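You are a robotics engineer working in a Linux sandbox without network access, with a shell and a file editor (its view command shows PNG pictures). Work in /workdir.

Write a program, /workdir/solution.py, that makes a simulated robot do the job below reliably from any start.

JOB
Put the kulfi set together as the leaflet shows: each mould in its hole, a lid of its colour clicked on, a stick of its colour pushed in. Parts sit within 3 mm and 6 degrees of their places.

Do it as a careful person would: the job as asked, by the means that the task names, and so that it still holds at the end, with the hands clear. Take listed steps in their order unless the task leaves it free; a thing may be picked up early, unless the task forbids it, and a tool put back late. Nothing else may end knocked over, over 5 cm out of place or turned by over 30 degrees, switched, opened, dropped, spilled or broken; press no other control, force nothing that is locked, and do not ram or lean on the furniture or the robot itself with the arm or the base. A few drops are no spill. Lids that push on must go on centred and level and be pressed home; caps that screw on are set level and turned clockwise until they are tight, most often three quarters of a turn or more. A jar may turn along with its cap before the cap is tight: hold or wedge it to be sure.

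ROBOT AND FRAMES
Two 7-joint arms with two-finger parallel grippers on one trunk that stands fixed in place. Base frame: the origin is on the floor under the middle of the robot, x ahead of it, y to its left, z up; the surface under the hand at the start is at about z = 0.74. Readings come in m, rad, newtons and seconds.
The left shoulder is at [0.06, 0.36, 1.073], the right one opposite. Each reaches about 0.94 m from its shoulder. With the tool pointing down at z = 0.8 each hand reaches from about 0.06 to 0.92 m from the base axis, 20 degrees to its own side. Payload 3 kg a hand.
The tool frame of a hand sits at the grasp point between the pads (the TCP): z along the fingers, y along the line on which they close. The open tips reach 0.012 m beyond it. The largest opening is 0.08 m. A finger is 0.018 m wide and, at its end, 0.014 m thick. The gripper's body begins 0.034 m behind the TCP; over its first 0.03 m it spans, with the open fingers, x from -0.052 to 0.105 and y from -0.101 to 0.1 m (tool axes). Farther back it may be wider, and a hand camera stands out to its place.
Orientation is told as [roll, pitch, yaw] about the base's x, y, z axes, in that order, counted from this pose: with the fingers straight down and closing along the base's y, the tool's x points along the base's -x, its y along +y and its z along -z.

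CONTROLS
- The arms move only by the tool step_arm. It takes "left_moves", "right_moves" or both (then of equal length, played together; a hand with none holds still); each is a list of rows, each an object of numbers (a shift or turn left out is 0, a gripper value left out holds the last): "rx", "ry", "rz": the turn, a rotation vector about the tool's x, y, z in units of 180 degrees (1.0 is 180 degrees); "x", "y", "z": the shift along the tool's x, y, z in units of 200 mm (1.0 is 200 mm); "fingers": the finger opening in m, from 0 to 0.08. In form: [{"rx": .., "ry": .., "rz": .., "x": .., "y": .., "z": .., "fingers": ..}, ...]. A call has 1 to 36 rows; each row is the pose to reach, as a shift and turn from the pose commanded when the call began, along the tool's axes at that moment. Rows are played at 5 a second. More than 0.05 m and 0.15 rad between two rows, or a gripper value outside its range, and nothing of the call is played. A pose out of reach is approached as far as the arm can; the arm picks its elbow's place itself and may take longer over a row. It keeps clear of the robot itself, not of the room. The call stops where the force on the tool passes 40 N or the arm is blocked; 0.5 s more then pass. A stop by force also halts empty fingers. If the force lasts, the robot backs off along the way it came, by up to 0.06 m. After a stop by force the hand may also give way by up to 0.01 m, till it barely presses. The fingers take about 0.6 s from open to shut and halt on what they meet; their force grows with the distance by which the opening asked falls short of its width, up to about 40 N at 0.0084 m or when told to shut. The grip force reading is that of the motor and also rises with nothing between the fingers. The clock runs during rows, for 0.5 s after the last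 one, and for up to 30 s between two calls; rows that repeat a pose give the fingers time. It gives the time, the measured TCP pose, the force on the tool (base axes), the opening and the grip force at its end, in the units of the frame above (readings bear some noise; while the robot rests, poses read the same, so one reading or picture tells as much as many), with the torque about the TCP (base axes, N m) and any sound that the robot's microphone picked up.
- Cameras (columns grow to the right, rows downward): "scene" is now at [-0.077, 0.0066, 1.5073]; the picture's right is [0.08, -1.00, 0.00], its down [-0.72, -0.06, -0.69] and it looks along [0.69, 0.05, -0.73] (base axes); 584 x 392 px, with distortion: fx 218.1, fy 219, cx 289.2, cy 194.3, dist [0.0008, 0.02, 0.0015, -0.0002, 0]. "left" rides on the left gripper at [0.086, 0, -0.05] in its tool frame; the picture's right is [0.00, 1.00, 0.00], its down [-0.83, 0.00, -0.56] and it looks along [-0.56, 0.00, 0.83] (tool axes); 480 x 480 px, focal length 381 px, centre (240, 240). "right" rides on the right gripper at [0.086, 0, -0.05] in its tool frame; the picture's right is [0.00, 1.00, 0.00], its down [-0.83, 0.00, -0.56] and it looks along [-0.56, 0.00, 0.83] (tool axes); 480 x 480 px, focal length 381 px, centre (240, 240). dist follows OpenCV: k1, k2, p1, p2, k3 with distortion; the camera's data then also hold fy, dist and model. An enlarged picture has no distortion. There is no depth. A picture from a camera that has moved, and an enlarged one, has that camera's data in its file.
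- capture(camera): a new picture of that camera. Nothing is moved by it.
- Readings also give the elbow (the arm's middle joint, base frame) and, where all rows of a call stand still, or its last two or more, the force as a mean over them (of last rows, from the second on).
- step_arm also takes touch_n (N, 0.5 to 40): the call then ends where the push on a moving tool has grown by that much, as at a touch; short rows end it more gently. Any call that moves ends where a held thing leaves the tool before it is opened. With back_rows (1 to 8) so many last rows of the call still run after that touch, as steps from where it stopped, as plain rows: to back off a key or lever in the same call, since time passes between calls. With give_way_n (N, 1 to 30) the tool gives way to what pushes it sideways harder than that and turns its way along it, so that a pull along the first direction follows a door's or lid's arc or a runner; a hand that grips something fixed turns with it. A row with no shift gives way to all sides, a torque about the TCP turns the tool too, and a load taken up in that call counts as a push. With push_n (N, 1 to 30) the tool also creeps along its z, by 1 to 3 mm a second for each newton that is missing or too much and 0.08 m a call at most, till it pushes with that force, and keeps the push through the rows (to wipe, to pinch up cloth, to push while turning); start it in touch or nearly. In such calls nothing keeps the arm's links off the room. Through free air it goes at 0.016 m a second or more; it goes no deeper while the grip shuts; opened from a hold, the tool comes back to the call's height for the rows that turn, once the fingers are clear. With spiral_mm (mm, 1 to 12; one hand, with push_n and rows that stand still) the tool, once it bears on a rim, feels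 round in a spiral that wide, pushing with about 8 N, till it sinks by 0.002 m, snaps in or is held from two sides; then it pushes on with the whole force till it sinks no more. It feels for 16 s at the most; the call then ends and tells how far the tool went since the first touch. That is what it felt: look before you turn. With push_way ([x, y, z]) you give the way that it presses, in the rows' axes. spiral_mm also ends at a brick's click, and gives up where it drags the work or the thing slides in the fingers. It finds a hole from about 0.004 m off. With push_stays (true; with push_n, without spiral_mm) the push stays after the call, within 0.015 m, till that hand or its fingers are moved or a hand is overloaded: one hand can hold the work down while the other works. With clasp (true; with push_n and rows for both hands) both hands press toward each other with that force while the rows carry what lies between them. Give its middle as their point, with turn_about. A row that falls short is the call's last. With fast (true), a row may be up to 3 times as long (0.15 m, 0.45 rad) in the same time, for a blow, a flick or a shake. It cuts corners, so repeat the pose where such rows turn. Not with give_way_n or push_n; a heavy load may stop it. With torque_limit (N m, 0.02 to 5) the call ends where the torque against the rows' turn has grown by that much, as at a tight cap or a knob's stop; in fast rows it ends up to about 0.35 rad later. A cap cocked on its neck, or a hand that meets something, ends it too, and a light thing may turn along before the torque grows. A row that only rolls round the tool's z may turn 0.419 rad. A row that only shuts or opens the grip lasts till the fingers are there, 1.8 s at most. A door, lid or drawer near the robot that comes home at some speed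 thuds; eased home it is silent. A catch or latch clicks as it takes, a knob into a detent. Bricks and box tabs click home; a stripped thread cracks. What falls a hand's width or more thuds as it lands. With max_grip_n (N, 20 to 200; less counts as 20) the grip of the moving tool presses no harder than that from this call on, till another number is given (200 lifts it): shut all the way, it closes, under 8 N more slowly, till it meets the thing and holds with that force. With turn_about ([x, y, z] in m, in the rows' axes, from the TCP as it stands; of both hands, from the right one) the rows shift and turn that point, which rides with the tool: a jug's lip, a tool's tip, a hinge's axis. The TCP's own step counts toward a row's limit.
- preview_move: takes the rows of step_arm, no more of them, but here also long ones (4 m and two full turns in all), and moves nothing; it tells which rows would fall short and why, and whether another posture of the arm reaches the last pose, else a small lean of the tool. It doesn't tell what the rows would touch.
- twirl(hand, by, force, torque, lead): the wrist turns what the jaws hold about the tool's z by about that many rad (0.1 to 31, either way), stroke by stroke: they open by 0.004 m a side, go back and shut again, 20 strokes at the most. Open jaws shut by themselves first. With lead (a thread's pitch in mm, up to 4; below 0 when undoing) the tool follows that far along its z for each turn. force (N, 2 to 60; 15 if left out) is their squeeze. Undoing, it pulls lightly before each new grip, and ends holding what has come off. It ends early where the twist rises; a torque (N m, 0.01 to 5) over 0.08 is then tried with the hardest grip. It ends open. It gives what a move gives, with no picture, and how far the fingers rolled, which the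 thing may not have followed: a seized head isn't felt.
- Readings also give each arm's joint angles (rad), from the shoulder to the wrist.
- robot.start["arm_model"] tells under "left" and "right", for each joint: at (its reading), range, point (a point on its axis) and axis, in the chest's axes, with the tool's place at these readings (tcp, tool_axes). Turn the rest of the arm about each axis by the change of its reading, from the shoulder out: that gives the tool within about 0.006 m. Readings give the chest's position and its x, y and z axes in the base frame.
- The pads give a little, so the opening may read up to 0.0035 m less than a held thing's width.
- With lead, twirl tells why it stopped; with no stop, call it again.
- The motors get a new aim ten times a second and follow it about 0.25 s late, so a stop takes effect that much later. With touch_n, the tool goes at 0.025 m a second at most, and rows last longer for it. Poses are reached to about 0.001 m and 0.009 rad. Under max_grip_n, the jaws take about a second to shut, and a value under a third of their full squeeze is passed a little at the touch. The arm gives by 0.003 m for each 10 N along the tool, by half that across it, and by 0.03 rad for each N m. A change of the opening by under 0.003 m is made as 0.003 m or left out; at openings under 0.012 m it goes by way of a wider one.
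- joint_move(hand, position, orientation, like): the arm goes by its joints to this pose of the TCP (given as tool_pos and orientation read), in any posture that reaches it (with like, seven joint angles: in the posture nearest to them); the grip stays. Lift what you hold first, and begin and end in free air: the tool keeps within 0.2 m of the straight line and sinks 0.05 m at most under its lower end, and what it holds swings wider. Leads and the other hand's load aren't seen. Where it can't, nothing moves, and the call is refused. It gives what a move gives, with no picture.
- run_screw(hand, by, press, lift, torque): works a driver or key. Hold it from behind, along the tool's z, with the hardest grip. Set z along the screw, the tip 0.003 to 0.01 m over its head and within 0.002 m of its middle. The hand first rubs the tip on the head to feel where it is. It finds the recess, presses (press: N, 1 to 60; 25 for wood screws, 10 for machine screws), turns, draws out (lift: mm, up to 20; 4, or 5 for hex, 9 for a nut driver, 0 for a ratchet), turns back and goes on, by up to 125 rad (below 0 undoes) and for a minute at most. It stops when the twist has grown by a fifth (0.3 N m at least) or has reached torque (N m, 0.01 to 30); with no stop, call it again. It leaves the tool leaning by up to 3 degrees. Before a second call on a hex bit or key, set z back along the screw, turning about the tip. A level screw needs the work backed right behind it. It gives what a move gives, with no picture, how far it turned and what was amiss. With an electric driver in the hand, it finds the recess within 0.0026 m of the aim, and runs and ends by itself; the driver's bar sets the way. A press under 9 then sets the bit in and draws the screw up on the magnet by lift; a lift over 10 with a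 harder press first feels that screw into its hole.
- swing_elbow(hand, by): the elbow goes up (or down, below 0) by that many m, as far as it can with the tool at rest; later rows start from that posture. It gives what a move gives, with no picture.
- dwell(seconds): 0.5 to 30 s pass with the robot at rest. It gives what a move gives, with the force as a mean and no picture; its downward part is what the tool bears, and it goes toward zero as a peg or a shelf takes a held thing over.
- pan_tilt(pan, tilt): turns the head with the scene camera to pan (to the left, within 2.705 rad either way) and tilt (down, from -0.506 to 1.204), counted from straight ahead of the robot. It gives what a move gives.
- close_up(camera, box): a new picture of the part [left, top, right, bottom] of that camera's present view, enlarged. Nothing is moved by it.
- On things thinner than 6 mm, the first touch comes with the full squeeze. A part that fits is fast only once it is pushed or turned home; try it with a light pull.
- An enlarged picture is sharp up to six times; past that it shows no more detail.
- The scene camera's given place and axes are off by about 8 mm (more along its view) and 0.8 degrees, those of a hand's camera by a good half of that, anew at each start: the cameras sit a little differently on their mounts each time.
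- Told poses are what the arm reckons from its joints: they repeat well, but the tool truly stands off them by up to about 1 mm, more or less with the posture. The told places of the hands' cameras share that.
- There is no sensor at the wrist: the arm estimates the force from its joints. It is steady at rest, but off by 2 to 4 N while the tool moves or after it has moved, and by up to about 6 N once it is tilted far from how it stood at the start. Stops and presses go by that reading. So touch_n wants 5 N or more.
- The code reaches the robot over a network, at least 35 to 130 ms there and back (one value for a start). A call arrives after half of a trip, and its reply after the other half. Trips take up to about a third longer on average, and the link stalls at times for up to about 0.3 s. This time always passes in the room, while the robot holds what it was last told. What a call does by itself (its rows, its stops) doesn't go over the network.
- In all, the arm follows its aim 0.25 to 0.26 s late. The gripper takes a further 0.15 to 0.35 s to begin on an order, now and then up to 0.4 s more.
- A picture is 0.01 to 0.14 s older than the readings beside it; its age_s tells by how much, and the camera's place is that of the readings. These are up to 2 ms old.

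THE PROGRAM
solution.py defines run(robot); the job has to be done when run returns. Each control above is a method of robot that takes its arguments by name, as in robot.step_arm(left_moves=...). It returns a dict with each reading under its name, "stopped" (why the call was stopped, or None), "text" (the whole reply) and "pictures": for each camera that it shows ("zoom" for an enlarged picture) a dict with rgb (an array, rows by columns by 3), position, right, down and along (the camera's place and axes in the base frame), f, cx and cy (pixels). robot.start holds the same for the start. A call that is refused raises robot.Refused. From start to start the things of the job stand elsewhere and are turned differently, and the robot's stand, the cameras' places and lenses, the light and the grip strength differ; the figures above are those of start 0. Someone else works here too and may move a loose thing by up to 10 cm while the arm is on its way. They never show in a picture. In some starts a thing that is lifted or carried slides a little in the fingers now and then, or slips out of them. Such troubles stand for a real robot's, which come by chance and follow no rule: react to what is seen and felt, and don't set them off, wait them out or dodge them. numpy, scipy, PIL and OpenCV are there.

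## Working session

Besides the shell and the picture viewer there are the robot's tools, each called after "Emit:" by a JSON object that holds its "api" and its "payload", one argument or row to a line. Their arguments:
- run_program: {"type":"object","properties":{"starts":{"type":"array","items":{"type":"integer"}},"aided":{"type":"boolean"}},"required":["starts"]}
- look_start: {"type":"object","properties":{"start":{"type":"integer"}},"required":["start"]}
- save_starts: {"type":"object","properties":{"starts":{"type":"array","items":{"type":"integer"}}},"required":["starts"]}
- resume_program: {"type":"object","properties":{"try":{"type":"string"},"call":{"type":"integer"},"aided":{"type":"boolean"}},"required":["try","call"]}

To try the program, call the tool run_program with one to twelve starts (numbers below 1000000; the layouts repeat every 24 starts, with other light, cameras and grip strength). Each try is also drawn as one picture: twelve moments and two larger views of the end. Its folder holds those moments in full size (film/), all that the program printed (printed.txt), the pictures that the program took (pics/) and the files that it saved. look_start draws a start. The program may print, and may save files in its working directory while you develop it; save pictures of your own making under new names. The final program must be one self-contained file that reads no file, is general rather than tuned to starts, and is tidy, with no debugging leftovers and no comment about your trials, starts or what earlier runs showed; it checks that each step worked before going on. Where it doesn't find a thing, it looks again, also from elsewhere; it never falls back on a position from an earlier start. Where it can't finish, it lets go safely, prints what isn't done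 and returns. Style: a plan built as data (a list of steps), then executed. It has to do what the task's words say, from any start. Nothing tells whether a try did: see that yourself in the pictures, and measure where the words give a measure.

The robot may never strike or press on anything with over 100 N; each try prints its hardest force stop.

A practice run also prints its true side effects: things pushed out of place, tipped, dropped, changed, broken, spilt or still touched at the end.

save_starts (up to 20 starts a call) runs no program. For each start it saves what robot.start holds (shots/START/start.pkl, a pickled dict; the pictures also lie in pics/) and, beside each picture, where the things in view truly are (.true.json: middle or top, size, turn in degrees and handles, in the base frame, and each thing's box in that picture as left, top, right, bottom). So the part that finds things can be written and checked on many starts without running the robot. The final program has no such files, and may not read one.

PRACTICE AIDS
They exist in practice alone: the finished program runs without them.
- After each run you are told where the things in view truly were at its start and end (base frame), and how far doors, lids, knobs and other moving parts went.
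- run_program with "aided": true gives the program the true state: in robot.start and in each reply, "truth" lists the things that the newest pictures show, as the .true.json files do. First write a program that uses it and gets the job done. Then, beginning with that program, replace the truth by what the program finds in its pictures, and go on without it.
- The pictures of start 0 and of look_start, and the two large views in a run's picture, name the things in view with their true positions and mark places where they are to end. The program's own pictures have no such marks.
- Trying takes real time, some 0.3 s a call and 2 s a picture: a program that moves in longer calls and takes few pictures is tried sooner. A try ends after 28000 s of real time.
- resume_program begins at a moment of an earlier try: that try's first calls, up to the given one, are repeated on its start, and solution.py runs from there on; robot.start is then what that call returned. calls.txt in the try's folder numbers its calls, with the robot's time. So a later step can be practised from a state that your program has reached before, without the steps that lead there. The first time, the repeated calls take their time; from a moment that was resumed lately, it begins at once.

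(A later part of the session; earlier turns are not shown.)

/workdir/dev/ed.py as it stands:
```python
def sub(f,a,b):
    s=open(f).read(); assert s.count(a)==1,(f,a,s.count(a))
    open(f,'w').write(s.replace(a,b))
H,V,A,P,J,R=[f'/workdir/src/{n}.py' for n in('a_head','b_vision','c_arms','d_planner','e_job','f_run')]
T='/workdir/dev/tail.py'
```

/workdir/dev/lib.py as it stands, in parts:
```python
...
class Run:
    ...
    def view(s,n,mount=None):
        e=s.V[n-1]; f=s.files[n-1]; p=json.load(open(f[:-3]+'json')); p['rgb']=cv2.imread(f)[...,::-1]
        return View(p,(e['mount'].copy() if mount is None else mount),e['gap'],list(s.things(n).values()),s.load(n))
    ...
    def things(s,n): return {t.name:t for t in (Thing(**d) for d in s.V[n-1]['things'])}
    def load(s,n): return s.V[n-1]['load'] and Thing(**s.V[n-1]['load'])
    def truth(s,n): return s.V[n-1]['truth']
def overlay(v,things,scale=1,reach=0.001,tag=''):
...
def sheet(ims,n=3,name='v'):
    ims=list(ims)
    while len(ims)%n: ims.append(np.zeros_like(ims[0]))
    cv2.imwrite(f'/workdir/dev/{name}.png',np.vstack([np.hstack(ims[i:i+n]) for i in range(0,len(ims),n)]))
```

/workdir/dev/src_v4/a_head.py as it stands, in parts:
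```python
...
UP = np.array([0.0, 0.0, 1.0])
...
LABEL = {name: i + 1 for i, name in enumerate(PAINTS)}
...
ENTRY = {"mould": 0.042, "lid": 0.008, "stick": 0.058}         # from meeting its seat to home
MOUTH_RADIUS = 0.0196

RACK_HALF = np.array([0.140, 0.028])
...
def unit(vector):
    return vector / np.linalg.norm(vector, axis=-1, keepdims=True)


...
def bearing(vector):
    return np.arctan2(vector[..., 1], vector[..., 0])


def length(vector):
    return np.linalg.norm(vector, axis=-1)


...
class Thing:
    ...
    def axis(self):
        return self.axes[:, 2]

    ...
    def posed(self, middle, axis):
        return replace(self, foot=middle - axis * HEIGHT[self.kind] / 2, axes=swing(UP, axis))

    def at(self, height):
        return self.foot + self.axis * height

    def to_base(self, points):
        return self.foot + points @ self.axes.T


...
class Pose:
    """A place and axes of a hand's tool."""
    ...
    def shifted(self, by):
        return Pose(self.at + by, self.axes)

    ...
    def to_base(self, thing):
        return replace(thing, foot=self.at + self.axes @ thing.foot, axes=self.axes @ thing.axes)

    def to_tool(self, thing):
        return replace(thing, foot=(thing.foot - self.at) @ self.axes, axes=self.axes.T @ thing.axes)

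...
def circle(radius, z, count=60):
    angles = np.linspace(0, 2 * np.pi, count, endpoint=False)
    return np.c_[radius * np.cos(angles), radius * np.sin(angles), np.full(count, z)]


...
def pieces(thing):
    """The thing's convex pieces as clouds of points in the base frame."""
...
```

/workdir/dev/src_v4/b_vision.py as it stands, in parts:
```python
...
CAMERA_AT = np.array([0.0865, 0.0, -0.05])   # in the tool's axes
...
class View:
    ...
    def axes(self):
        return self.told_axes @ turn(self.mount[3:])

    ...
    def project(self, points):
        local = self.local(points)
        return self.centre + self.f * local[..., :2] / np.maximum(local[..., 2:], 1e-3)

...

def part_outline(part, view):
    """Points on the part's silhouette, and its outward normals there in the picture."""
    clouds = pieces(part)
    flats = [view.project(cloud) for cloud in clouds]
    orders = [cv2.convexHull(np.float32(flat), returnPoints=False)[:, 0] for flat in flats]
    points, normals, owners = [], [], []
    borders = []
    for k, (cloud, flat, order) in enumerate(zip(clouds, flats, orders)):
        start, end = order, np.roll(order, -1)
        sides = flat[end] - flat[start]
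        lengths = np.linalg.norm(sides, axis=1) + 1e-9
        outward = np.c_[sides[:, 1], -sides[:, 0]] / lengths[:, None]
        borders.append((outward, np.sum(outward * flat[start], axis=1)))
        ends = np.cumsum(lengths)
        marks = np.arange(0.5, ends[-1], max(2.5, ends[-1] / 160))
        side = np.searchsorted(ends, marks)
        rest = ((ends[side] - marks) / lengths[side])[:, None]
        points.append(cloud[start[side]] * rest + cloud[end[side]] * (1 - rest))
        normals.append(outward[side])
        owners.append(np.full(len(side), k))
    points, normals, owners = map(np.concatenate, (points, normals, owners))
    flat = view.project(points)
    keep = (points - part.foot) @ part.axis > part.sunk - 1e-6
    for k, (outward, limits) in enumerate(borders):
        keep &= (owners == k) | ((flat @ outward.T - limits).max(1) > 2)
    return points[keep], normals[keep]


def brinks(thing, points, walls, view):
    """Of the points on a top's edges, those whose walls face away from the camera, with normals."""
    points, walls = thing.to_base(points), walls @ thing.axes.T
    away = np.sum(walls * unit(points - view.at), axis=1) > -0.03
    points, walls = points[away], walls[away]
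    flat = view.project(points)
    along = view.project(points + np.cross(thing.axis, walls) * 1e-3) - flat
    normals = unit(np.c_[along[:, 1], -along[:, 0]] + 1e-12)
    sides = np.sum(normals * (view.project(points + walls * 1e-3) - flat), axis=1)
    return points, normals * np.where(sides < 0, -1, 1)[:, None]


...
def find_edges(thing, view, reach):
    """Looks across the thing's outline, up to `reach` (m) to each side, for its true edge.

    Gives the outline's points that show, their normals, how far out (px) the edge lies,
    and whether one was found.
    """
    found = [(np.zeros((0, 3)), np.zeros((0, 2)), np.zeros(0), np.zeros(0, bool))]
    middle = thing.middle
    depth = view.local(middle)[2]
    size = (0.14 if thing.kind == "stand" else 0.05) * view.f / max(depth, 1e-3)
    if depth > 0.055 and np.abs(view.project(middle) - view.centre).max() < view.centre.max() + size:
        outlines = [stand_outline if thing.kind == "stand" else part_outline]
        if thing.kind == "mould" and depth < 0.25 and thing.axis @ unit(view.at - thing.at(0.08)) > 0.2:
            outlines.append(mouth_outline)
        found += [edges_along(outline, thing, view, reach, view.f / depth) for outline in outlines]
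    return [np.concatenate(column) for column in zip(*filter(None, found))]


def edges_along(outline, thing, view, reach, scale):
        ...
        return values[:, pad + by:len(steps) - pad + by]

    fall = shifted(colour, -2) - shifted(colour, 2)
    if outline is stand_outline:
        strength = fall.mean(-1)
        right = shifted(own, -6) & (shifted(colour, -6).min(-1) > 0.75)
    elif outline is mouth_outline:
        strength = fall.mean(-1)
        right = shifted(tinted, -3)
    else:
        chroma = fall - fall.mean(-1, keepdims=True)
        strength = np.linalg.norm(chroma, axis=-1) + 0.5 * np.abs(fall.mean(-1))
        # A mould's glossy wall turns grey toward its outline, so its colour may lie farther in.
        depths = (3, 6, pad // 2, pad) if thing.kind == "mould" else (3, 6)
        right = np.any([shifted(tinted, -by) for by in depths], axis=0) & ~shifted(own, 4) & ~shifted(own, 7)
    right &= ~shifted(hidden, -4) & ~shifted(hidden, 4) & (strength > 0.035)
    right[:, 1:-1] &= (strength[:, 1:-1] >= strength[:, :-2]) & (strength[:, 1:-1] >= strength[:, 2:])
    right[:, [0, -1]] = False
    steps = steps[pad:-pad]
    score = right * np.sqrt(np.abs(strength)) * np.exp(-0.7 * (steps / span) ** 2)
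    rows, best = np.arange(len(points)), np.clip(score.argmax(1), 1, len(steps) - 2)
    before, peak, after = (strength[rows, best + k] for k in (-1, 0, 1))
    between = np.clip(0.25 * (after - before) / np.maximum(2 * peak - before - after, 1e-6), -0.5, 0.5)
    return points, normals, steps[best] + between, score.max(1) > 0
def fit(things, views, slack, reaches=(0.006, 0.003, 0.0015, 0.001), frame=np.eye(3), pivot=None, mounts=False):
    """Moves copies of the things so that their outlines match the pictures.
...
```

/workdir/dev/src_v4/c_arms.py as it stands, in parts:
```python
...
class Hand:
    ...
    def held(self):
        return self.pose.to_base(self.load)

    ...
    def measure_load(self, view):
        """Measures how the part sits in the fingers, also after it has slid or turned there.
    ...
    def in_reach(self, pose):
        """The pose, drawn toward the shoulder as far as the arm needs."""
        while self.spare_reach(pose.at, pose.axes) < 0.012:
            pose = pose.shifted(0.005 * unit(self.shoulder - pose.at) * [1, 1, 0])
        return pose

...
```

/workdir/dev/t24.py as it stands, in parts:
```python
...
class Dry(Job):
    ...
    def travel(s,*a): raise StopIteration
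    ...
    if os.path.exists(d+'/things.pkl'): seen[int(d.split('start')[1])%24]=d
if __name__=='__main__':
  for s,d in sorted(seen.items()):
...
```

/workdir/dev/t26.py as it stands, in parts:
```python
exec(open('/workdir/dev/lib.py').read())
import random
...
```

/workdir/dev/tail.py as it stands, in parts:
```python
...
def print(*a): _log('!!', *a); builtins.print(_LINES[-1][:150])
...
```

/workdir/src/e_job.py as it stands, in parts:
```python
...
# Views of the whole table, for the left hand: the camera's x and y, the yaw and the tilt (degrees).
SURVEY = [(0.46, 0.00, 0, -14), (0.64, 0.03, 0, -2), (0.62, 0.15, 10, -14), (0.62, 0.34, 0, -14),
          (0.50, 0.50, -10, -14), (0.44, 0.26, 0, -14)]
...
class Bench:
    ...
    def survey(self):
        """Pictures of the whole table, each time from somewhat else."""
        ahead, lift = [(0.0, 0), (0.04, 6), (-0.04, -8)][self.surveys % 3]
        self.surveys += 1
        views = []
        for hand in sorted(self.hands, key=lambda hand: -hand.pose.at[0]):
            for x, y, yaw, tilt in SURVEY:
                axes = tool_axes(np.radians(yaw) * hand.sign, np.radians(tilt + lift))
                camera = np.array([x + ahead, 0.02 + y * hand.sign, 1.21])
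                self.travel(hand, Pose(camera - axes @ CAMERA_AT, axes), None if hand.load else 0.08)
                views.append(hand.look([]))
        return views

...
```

View /workdir/dev/v.png

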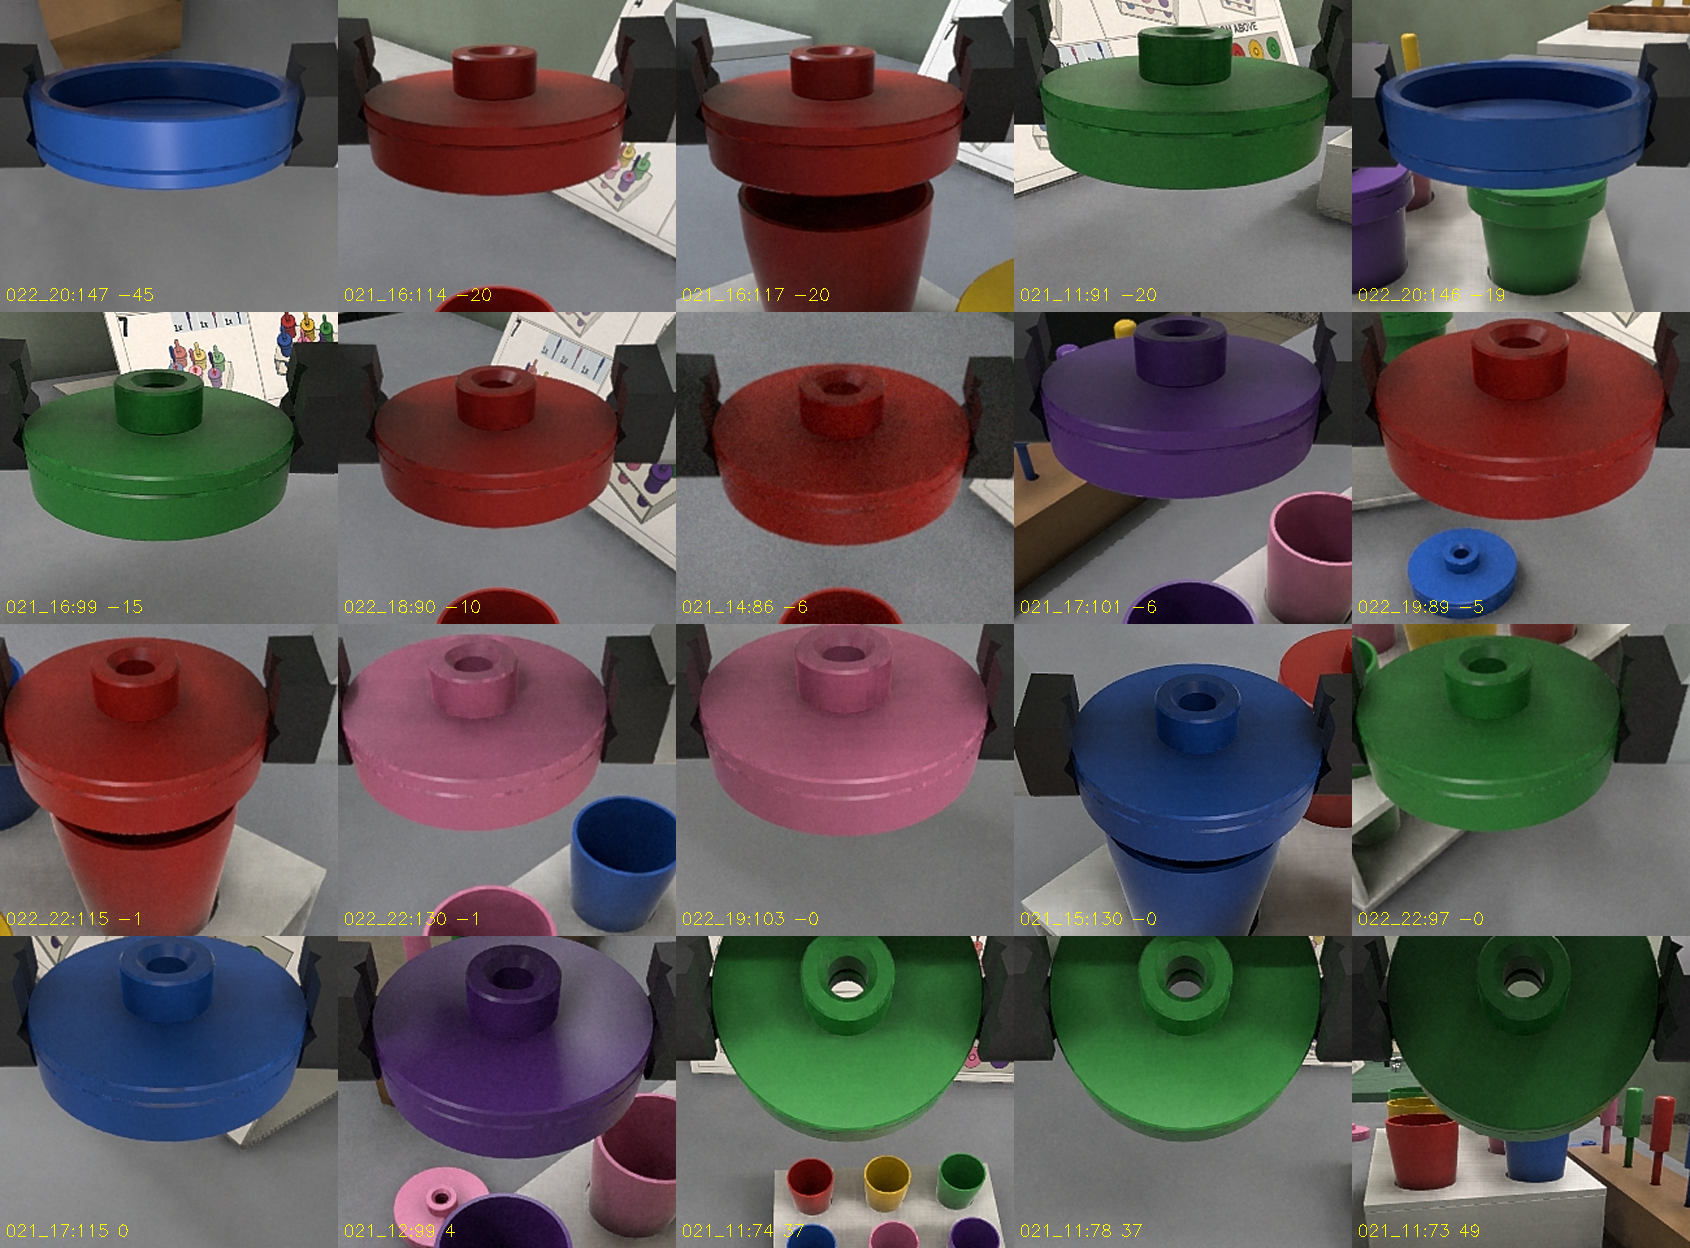

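```bash
cd /workdir; cat > /tmp/e.py <<'E'
exec(open('/workdir/dev/ed.py').read())
s=open(V).read()
a=s.index('def part_outline'); b=s.index('def brinks')
s=s[:a]+'''def silhouette(cloud, view):
    """Points round a convex piece, its outward normals there in the picture, and a test of how far out pixels lie."""
    flat = view.project(cloud)
    start = cv2.convexHull(np.float32(flat), returnPoints=False)[:, 0]
    end = np.roll(start, -1)
    sides = flat[end] - flat[start]
    lengths = length(sides) + 1e-9
    outward = np.c_[sides[:, 1], -sides[:, 0]] / lengths[:, None]
    ends = np.cumsum(lengths)
    marks = np.arange(0.5, ends[-1], max(2.5, ends[-1] / 160))
    side = np.searchsorted(ends, marks)
    rest = ((ends[side] - marks) / lengths[side])[:, None]
    points = cloud[start[side]] * rest + cloud[end[side]] * (1 - rest)
    return points, outward[side], lambda pixels: (pixels @ outward.T - np.sum(outward * flat[start], 1)).max(1)


def part_outline(part, view):
    """Points on the part's silhouette, and its outward normals there in the picture."""
    points, normals, tests = zip(*[silhouette(cloud, view) for cloud in pieces(part)])
    owners = np.repeat(range(len(points)), list(map(len, points)))
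    points, normals = np.vstack(points), np.vstack(normals)
    keep = (points - part.foot) @ part.axis > part.sunk - 1e-6
    for k, outside in enumerate(tests):
        keep &= (owners == k) | (outside(view.project(points)) > 2)
    return points[keep], normals[keep]


def inner_outline(lid, view):
    """The edges inside a lid's silhouette: those of its boss or, seen from below, of its hollow."""
    plate, inner = pieces(lid)
    if (view.at - lid.foot) @ lid.axis < 0:
        inner = lid.to_base(circle(HOLLOW_RADIUS, 0.0))
    points, normals, _ = silhouette(inner, view)
    inside = silhouette(plate, view)[2](view.project(points)) < -4
    return points[inside], normals[inside]


'''+s[b:]
open(V,'w').write(s)
sub(V,'''            outlines.append(mouth_outline)
''','''            outlines.append(mouth_outline)
        if thing.kind == "lid" and depth < 0.3:
            outlines.append(inner_outline)
''')
sub(V,'''        right = shifted(tinted, -3)
    else:
''','''        right = shifted(tinted, -3)
    elif outline is inner_outline:
        brightness = cv2.blur(colour.mean(-1), (1, 3))
        inner, outer = shifted(brightness, -3), shifted(brightness, 3)
        strength = np.abs(outer - inner) / (inner + outer + 0.05)
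        right = shifted(tinted, -5) & shifted(tinted, 5)
    else:
''')
sub(H,'MOUTH_RADIUS = 0.0196\n','MOUTH_RADIUS, HOLLOW_RADIUS = 0.0196, 0.0215                   # of a mould, of a lid\n')
sub(J,'self.travel(hand, Pose(camera - axes @ CAMERA_AT, axes), None if hand.load else 0.08)','self.travel(hand, hand.in_reach(Pose(camera - axes @ CAMERA_AT, axes)), None if hand.load else 0.08)')
sub(J,'(0.64, 0.03, 0, -2)','(0.62, 0.06, 0, -2)')
E
python /tmp/e.py
cat > dev/t27.py <<'E'
exec(open('/workdir/dev/lib.py').read())
ims=[]
for a in sys.argv[1:]:
    run,n=a.split(':'); r=Run(run); n=int(n); v=r.view(n)
    L=v.held
    if run=='022_start20' and n in(146,147): L=L.posed(r.truth(147)['blue lid']['centre'] if n==147 else L.middle,-v.tool.axes@np.array([-np.sin(.35),0,-np.cos(.35)])); L=fit([L],[v],[.005]*3+[.2]*3)[0]
    s=fit([L],[v],[0.004, 0.002, 0.004, 0.03, 0.15, 0], frame=v.tool.axes)[0]
    im=overlay(v,[s],2)[0:420,240:720].copy()
    cv2.putText(im,f'{a} {s.support:.2f} ax {np.degrees(v.tool.to_tool(s).axis[0]):.0f} lean {np.degrees(s.lean):.0f}',(5,410),0,0.6,(0,255,255),1); ims.append(im)
sheet(ims,4)
E
python dev/t27.py 022_start20:146 022_start20:147 021_start16:114 021_start14:86 022_start22:130 022_start19:103 021_start11:72 021_start11:74 021_start11:119 021_start17:98 021_start12:99 022_start22:97
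```

```text
(no output)
```

View /workdir/dev/v.png

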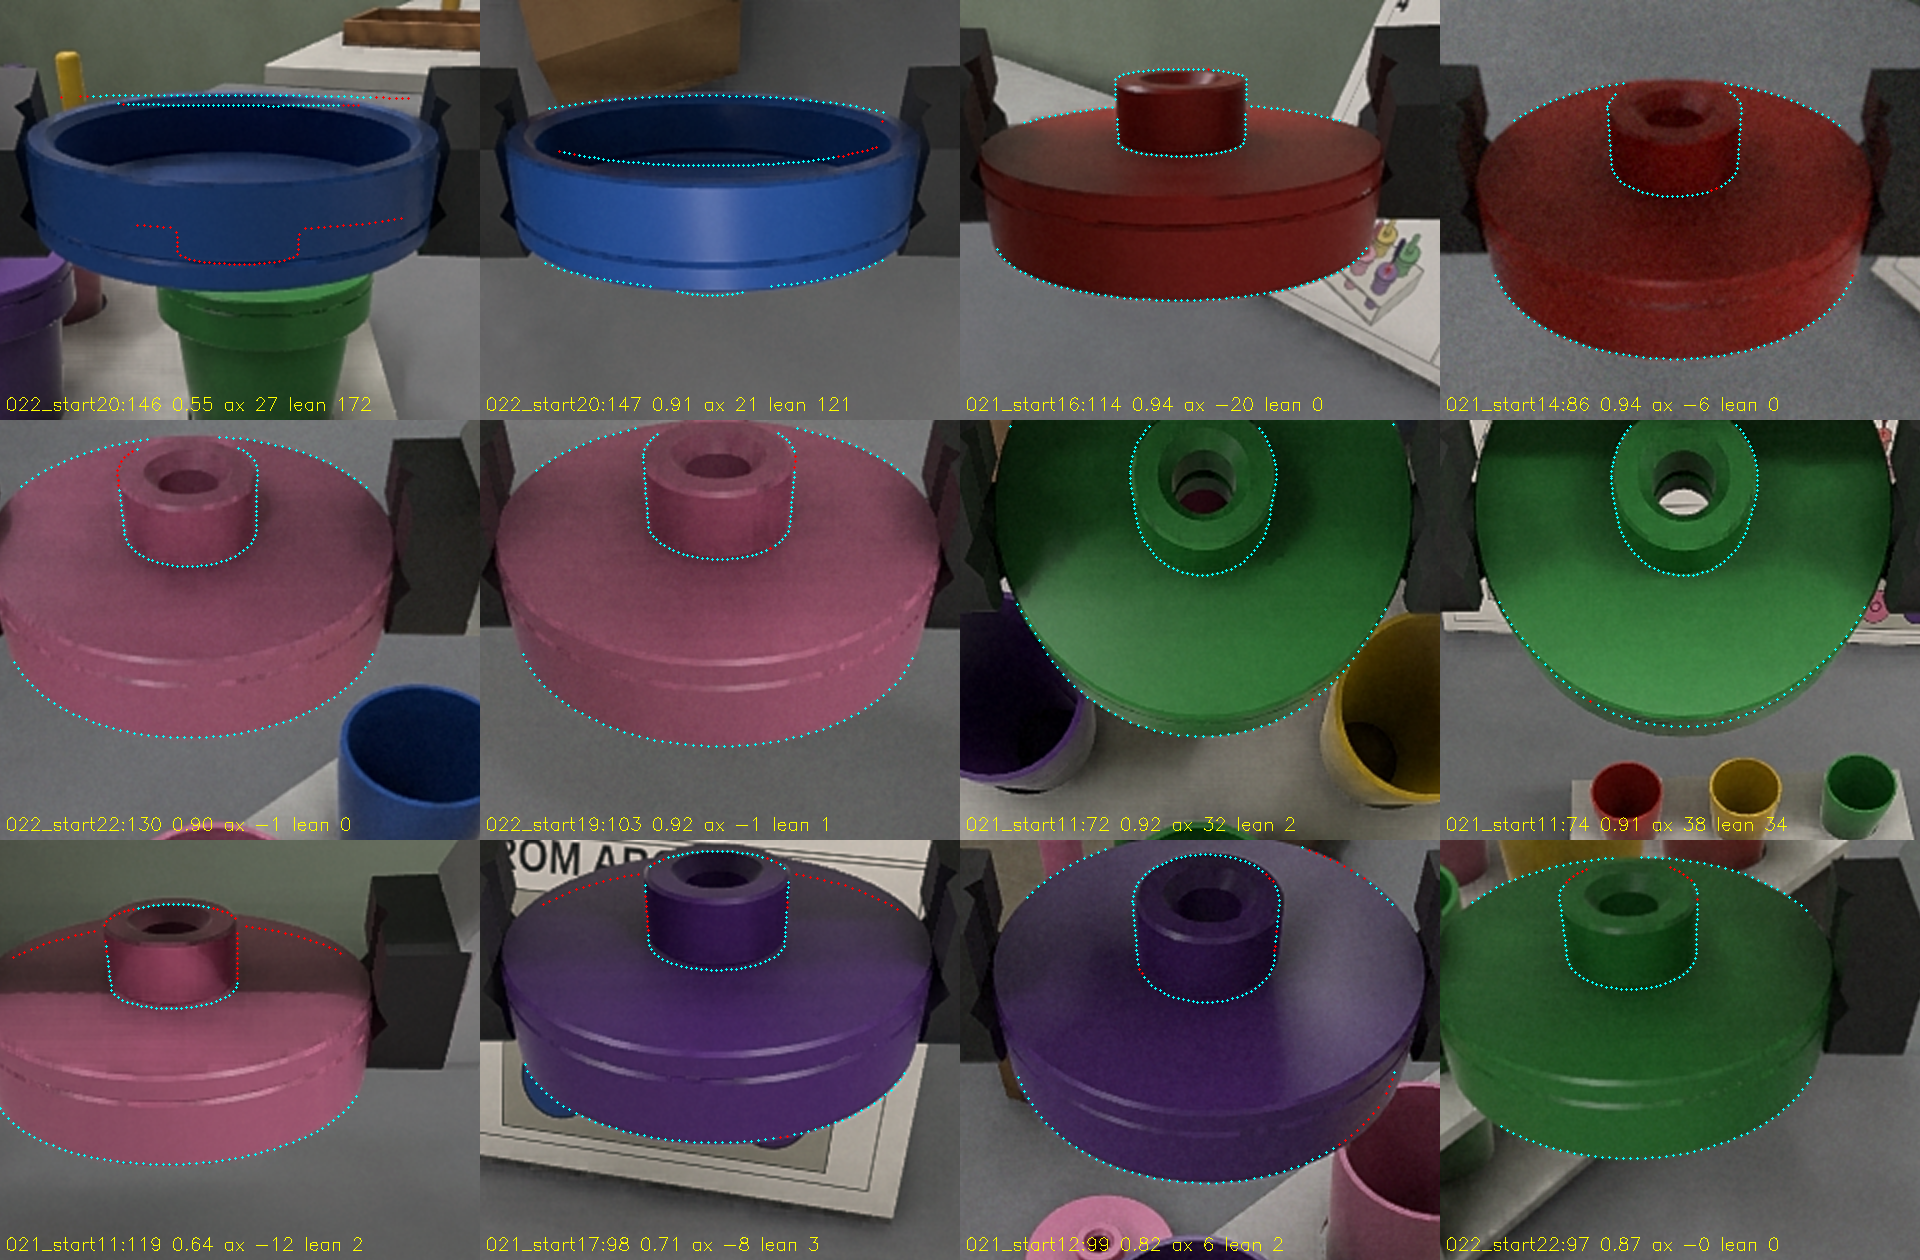

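```bash
cd /workdir; cat dev/t19.py dev/t20.py dev/t13.py
```

```text
exec(open('/workdir/dev/lib.py').read())
kind=sys.argv[1]
class FH: 
    held=Hand.held
for name in sys.argv[2:]:
    r=Run(name); cur=None
    for n in range(2,len(r.V)+1):
        L=r.load(n)
        if not L or L.kind!=kind: cur=None; continue
        v=r.view(n)
        if cur is None: cur=L; print(name,L.name)
        h=FH(); h.pose=v.tool; h.load=cur; v.held=h.held
        try: Hand.measure_load(h,v)
        except Trouble: print('   fail',n); continue
        t=r.truth(n).get(L.name)
        print('   ',n,'sup %.2f'%h.load.support,'foot moved',(h.held.foot-v.held.foot)*1e3,'lean %.1f'%np.degrees(h.held.lean), '' if not t else ('err',(h.held.middle-t['centre'])*1e3,t.get('tilt')))
        cur=h.load
exec(open('/workdir/dev/lib.py').read())
kind=sys.argv[1]
class FH: 
    held=Hand.held
E=[]
for name in sys.argv[2:]:
    r=Run(name); done=set()
    for n in range(3,len(r.V)+1):
        L=r.load(n)
        if not L or L.kind!=kind or L.key in done or r.load(n-1): continue
        done.add(L.key)
        h=FH(); h.load=L
        t0=time.process_time()
        for m in (n,n+1):
            v=r.view(m); h.pose=v.tool; v.held=h.held
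            Hand.measure_load(h,v)
        T=r.things(m); tr=r.truth(m)
        below=T['white stand'] if kind=='mould' else T.get(f'{L.colour} '+('lid' if kind=='stick' else 'mould'))
        if below is None or length((below.foot-h.held.foot)[:2])>0.15: continue
        seen=fit([below],[v],close_by)[0]
        t=tr.get(L.name); tm=tr.get('kulfi stand' if kind=='mould' else f'{L.colour} mould')
        if not t or not tm: continue
        a=(h.held.middle-t['centre'])*1e3; b=(seen.middle-tm['centre'])*1e3; b[2]-=41*(kind=='stick')
        E.append((a-b))
        print(name,m,L.name,'sup %.2f %.2f'%(h.load.support,seen.support),'held',a,'seat',b,'rel',(a-b)[:2],'z',(seen.foot-below.foot)[2].round(4)*1e3,'cpu %.1f'%(time.process_time()-t0))
print(np.mean(E,0),np.std(E,0))
exec(open('/workdir/dev/lib.py').read())
np.set_printoptions(precision=1)
class FH: 
    held=Hand.held
rows=[]
for name in sys.argv[1:]:
    r=Run(name); seen=set()
    for n,e in enumerate(r.V,1):
        L=r.load(n)
        if not L or L.kind!='lid': continue
        T=r.truth(n); a=T.get(L.name); b=T.get(L.colour+' mould')
        if a is None or b is None: continue
        d=(np.array(a['centre'])-b['centre'])*1e3
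        if np.hypot(*d[:2])<15 and d[2]<75 and L.name not in seen:
            seen.add(L.name)
            v=r.view(n); u=r.view(n-1); ax=v.tool.axes; hd=-ax[:,0]*[1,1,0]; hd=unit(hd); F=np.array([hd,np.cross(UP,hd),UP])
            m=r.things(n)[L.colour+' mould']
            h=FH(); h.pose=u.tool; h.load=r.load(n-1); Hand.measure_load(h,u); lid=v.tool.to_base(h.load)
            el=F@(lid.middle-a['centre'])*1e3
            m1=fit([m],[u],close_by)[0]; m2=fit([m],[u],resting)[0]; m3=fit([m],[v],close_by)[0]; m4=fit([m],[u,v],close_by)[0]
            es=[F@(k.middle-b['centre'])*1e3-el for k in (m1,m2,m3,m4)]
            servo=F@(lid.foot-m1.foot)*1e3
            print(name,n,L.name[:5],'true',(F@d)[:2],'servo',servo[:2],'lid',el,'free',es[0],'fixed',es[1],'hover',es[2],'%.2f'%m3.support,'both',es[3])
            if el[2]<4: rows.append([F@d,servo,el]+es)
rows=np.array(rows); np.set_printoptions(precision=2); print(rows.mean(0)); print(rows.std(0))
```

```bash
cd /workdir; cat > dev/t28.py <<'E'
# replay of the lid line-up (pick picture, look picture) against the truth
exec(open('/workdir/dev/lib.py').read())
np.set_printoptions(precision=1)
class FH: held=Hand.held
def cases(prefixes):
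    for d in sorted(sum([glob.glob(f'/workdir/runs/{p}*') for p in prefixes],[])):
        name=os.path.basename(d); r=Run(name); done=set()
        for n in range(3,len(r.V)-1):
            L=r.load(n)
            if not L or L.kind!='lid' or r.load(n-1) or not r.load(n+1): continue
            T=r.things(n+1); m=T.get(L.colour+' mould')
            v=r.view(n+1)
            if m is None or m.foot[2]<0.745 or length((m.foot-v.held.foot)[:2])>0.08: continue
            yield name,n,r,L,m,r.view(n),v
def evaluate(case):
    name,n,r,L,m,u,v=case
    h=FH(); h.load=L; loads=[]
    for w in (u,v):
        h.pose=w.tool; w.held=h.held
        try: Hand.measure_load(h,w)
        except Trouble: return None
        loads.append(h.load)
    seen=SEAT(m,v)
    tr=r.truth(n+1); a=tr.get(L.name); b=tr.get(m.name)
    hd=unit(-v.tool.axes[:,0]*[1,1,0]); F=np.array([hd,np.cross(UP,hd),UP])
    nan=np.full(3,np.nan)
    ea=F@(h.held.middle-a['centre'])*1e3 if a else nan
    tb=np.array(b['centre'])+[0,0,0.04] if b else None
    eb=F@(seen.at(0.08)-tb)*1e3 if b else nan
    return dict(name=f'{name}:{n+1}',col=L.colour,sup=(h.load.support,seen.support),lid=ea,seat=eb,rel=ea-eb,jump=length(loads[1].foot-loads[0].foot)*1e3,lean=np.degrees(h.held.lean),dz=(seen.foot-m.foot)[2]*1e3,yaw=np.degrees(bearing(hd)))
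SEAT=lambda m,v: fit([m],[v],close_by)[0]
def report(R,verbose=True):
    R=[e for e in R if e]
    for e in R:
        if verbose and (min(e['sup'])<0.75 or np.nanmax(np.r_[np.abs(e['rel'][:2]),0])>1.0 or e['jump']>1.0 or abs(e['dz'])>2.2):
            print(e['name'],e['col'],'sup %.2f %.2f'%e['sup'],'lid',e['lid'],'seat',e['seat'],'rel',e['rel'],'jump %.1f lean %.1f dz %.1f yaw %.0f'%(e['jump'],e['lean'],e['dz'],e['yaw']))
    np.set_printoptions(precision=2)
    for k in('lid','seat','rel'): X=np.array([e[k] for e in R]); print(k,np.sum(np.isfinite(X[:,0])),np.nanmean(X,0),np.nanstd(X,0))
    print('n',len(R),'jump rms %.2f'%np.sqrt(np.mean([e['jump']**2 for e in R])),'lean rms %.2f'%np.sqrt(np.mean([e['lean']**2 for e in R])))
    np.set_printoptions(precision=1)
if __name__=='__main__':
    C=list(cases(sys.argv[1:]))
    print('WITH'); report([evaluate(c) for c in C])
    _io=inner_outline
    def inner_outline(lid,view): return np.zeros((0,3)),np.zeros((0,2))
    print('WITHOUT'); report([evaluate(c) for c in C])
E
python dev/t28.py 021 022 019
```

```text
WITH
019_start1:99 purple sup 0.93 0.93 lid [nan nan nan] seat [-1.6  0.9 -0. ] rel [nan nan nan] jump 4.0 lean 1.0 dz -0.0 yaw 120
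019_start10:92 green sup 0.94 0.93 lid [ 0.6  1.5 -0.2] seat [-0.8  1.8  0. ] rel [ 1.3 -0.3 -0.3] jump 0.7 lean 0.9 dz 0.0 yaw 40
019_start10:106 red sup 0.95 0.93 lid [2.1 0.1 0.4] seat [1.1 0.5 1.1] rel [ 1.  -0.4 -0.7] jump 1.6 lean 0.8 dz 1.1 yaw 130
019_start10:113 purple sup 0.91 0.93 lid [nan nan nan] seat [-0.8  2.3 -0. ] rel [nan nan nan] jump 2.8 lean 1.0 dz -0.0 yaw 40
019_start6:72 green sup 0.92 0.93 lid [ 0.8  1.7 -0.7] seat [-0.2  1.7  0.1] rel [ 1.   0.  -0.8] jump 0.2 lean 0.5 dz 0.1 yaw 70
019_start6:86 red sup 0.94 0.93 lid [ 1.   1.6 -1.1] seat [-0.3  1.8 -0.1] rel [ 1.4 -0.2 -1. ] jump 0.1 lean 0.6 dz -0.1 yaw 80
019_start7:103 blue sup 0.94 0.94 lid [nan nan nan] seat [ 0.9 -1.2  0.5] rel [nan nan nan] jump 4.2 lean 1.0 dz 0.5 yaw -60
019_start8:87 purple sup 0.93 0.88 lid [nan nan nan] seat [ 3.2  2.3 -3.3] rel [nan nan nan] jump 0.4 lean 0.3 dz -3.3 yaw 130
019_start8:104 blue sup 0.94 0.94 lid [nan nan nan] seat [-1.8  0.9  0.6] rel [nan nan nan] jump 8.6 lean 2.3 dz 0.6 yaw -50
021_start11:92 green sup 0.91 0.93 lid [ 0.7 -0.6 -0.1] seat [-0.6 -1.2 -0.2] rel [1.4 0.7 0.1] jump 0.3 lean 0.1 dz -0.2 yaw -40
021_start11:120 pink sup 0.94 0.93 lid [nan nan nan] seat [-1.4 -0.3  0.8] rel [nan nan nan] jump 12.1 lean 11.2 dz 0.8 yaw 50
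021_start12:85 yellow sup 0.93 0.94 lid [ 1.1  0.1 -0.4] seat [0.7 0.5 0.8] rel [ 0.4 -0.4 -1.2] jump 1.1 lean 0.9 dz 0.8 yaw 110
021_start12:99 purple sup 0.85 0.92 lid [nan nan nan] seat [ 1.2  0.8 -2.1] rel [nan nan nan] jump 2.5 lean 3.5 dz -2.1 yaw 120
021_start12:106 pink sup 0.95 0.93 lid [nan nan nan] seat [-1.  -0.2  1. ] rel [nan nan nan] jump 5.4 lean 0.5 dz 1.0 yaw -59
021_start12:113 blue sup 0.95 0.93 lid [nan nan nan] seat [ 2.   0.3 -3.1] rel [nan nan nan] jump 0.9 lean 0.7 dz -3.1 yaw 120
021_start15:108 red sup 0.94 0.93 lid [0.9 1.2 0.5] seat [-0.1  0.4  0.7] rel [ 1.1  0.8 -0.2] jump 0.2 lean 0.2 dz 0.7 yaw 40
021_start16:100 green sup 0.95 0.93 lid [ 1.6  0.1 -0.3] seat [0.5 0.6 0.4] rel [ 1.1 -0.6 -0.7] jump 0.0 lean 0.5 dz 0.4 yaw -40
021_start16:114 red sup 0.94 0.93 lid [ 1.8  0.6 -0.7] seat [ 0.7  0.4 -0.2] rel [ 1.1  0.1 -0.5] jump 0.1 lean 0.1 dz -0.2 yaw 60
021_start17:99 purple sup 0.93 0.93 lid [nan nan nan] seat [-0.3 -0.3 -3.3] rel [nan nan nan] jump 0.8 lean 4.1 dz -3.3 yaw 130
022_start16:110 green sup 0.93 0.92 lid [1.9 0.4 0.1] seat [0.9 0.3 0.6] rel [ 1.   0.  -0.4] jump 2.9 lean 0.7 dz 0.6 yaw 40
022_start16:124 red sup 0.94 0.93 lid [ 1.4  0.8 -0.3] seat [0.4 0.6 0.2] rel [ 1.   0.2 -0.5] jump 0.1 lean 0.2 dz 0.2 yaw 50
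022_start18:76 green sup 0.93 0.93 lid [ 0.7 -0.4  0. ] seat [-0.5 -0.3  0.3] rel [ 1.2 -0.2 -0.2] jump 0.4 lean 1.0 dz 0.3 yaw 50
022_start18:97 purple sup 0.94 0.93 lid [nan nan nan] seat [-0.3  0.1 -0.3] rel [nan nan nan] jump 3.9 lean 1.8 dz -0.3 yaw 40
022_start18:111 blue sup 0.95 0.94 lid [nan nan nan] seat [-0.2  0.3  0.4] rel [nan nan nan] jump 1.6 lean 0.7 dz 0.4 yaw -50
022_start19:83 yellow sup 0.95 0.93 lid [ 1.8 -0.9  0.5] seat [ 0.3 -1.3  0.7] rel [ 1.5  0.4 -0.2] jump 0.2 lean 0.7 dz 0.7 yaw 120
022_start20:92 green sup 0.92 0.93 lid [-0.5  0.1 -0.1] seat [-1.5  0.6  0.3] rel [ 1.  -0.5 -0.4] jump 0.2 lean 0.1 dz 0.3 yaw 70
022_start20:106 red sup 0.94 0.94 lid [-0.   0.3  0.4] seat [-1.1 -0.1  0.5] rel [ 1.   0.4 -0.1] jump 0.0 lean 0.2 dz 0.5 yaw 70
lid 59 [0.47 0.11 0.04] [1.03 1.08 0.54]
seat 114 [-0.1   0.13  0.37] [1.02 0.99 0.77]
rel 59 [ 0.51 -0.03 -0.41] [0.53 0.42 0.43]
n 114 jump rms 1.73 lean rms 1.55
WITHOUT
019_start1:99 purple sup 0.92 0.93 lid [nan nan nan] seat [-1.6  0.9 -0. ] rel [nan nan nan] jump 1.0 lean 2.3 dz -0.0 yaw 120
019_start10:92 green sup 0.91 0.93 lid [0.2 1.5 0. ] seat [-0.8  1.8  0. ] rel [ 1.  -0.3 -0. ] jump 0.5 lean 0.6 dz 0.0 yaw 40
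019_start8:73 yellow sup 0.88 0.93 lid [ 1.3  1.4 -1.9] seat [0.5 1.4 0.9] rel [ 0.8  0.  -2.8] jump 1.2 lean 2.0 dz 0.9 yaw 120
019_start8:87 purple sup 0.92 0.88 lid [nan nan nan] seat [ 3.2  2.3 -3.3] rel [nan nan nan] jump 0.2 lean 0.3 dz -3.3 yaw 130
021_start11:72 green sup 0.85 0.92 lid [-0.4  0.9 -4.1] seat [ 0.2  1.1 -0. ] rel [-0.6 -0.2 -4.1] jump 4.0 lean 23.4 dz -0.0 yaw 140
021_start11:85 green sup 0.86 0.92 lid [-0.3  1.  -4.3] seat [ 0.3  1.1 -0.1] rel [-0.6 -0.1 -4.2] jump 3.2 lean 18.0 dz -0.1 yaw 140
021_start11:92 green sup 0.89 0.93 lid [ 0.6 -0.5 -0.1] seat [-0.6 -1.2 -0.2] rel [1.3 0.7 0.1] jump 0.1 lean 0.1 dz -0.2 yaw -40
021_start11:120 pink sup 0.92 0.93 lid [nan nan nan] seat [-1.4 -0.3  0.8] rel [nan nan nan] jump 4.4 lean 11.2 dz 0.8 yaw 50
021_start12:99 purple sup 0.72 0.92 lid [nan nan nan] seat [ 1.2  0.8 -2.1] rel [nan nan nan] jump 0.6 lean 0.4 dz -2.1 yaw 120
021_start12:113 blue sup 0.91 0.93 lid [nan nan nan] seat [ 2.   0.3 -3.1] rel [nan nan nan] jump 0.2 lean 0.3 dz -3.1 yaw 120
021_start16:114 red sup 0.92 0.93 lid [ 1.9  0.5 -0.7] seat [ 0.7  0.4 -0.2] rel [ 1.2  0.1 -0.5] jump 0.2 lean 0.1 dz -0.2 yaw 60
021_start17:99 purple sup 0.91 0.93 lid [nan nan nan] seat [-0.3 -0.3 -3.3] rel [nan nan nan] jump 5.0 lean 4.4 dz -3.3 yaw 130
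022_start16:124 red sup 0.93 0.93 lid [ 1.4  0.8 -0.3] seat [0.4 0.6 0.2] rel [ 1.   0.2 -0.5] jump 0.3 lean 0.2 dz 0.2 yaw 50
022_start18:97 purple sup 0.92 0.93 lid [nan nan nan] seat [-0.3  0.1 -0.3] rel [nan nan nan] jump 1.4 lean 1.7 dz -0.3 yaw 40
022_start19:83 yellow sup 0.92 0.93 lid [ 1.6 -0.8  0.6] seat [ 0.3 -1.3  0.7] rel [ 1.4  0.5 -0.1] jump 0.2 lean 0.7 dz 0.7 yaw 120
022_start19:97 purple sup 0.86 0.93 lid [nan nan nan] seat [ 0.5  1.5 -0.2] rel [nan nan nan] jump 3.2 lean 3.8 dz -0.2 yaw -50
lid 59 [0.2  0.1  0.09] [1.07 1.07 0.98]
seat 114 [-0.1   0.13  0.37] [1.02 0.99 0.77]
rel 59 [ 0.24 -0.04 -0.36] [0.59 0.42 0.88]
n 114 jump rms 0.90 lean rms 3.05
```

```bash
cd /workdir; cat > dev/t29.py <<'E'
exec(open('/workdir/dev/lib.py').read())
class FH: held=Hand.held
ims=[]
for a in sys.argv[1:]:
    run,n=a.split(':'); r=Run(run); n=int(n); v=r.view(n)
    h=FH(); h.load=r.load(n); h.pose=v.tool; Hand.measure_load(h,v); s=h.held
    im=overlay(v,[s],2)[0:420,240:720].copy()
    cv2.putText(im,f'{a} {s.support:.2f} ax {np.degrees(h.load.axis[0]):.0f} lean {np.degrees(s.lean):.0f} d {length(h.load.foot-r.load(n).foot)*1e3:.1f}',(5,410),0,0.6,(0,255,255),1); ims.append(im)
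    p=LABEL[s.colour]; m=np.uint8((v.labels==p)*120+(v.tints==p)*100+(v.labels!=p)*(v.labels!=0)*40)[::-1,::-1]
    ims.append(cv2.cvtColor(cv2.resize(m,None,fx=2,fy=2)[0:420,240:720],cv2.COLOR_GRAY2BGR))
sheet(ims,4)
E
python dev/t29.py 019_start8:103 021_start11:119 021_start12:105 019_start7:102 019_start1:98 021_start17:98
```

```text
(no output)
```

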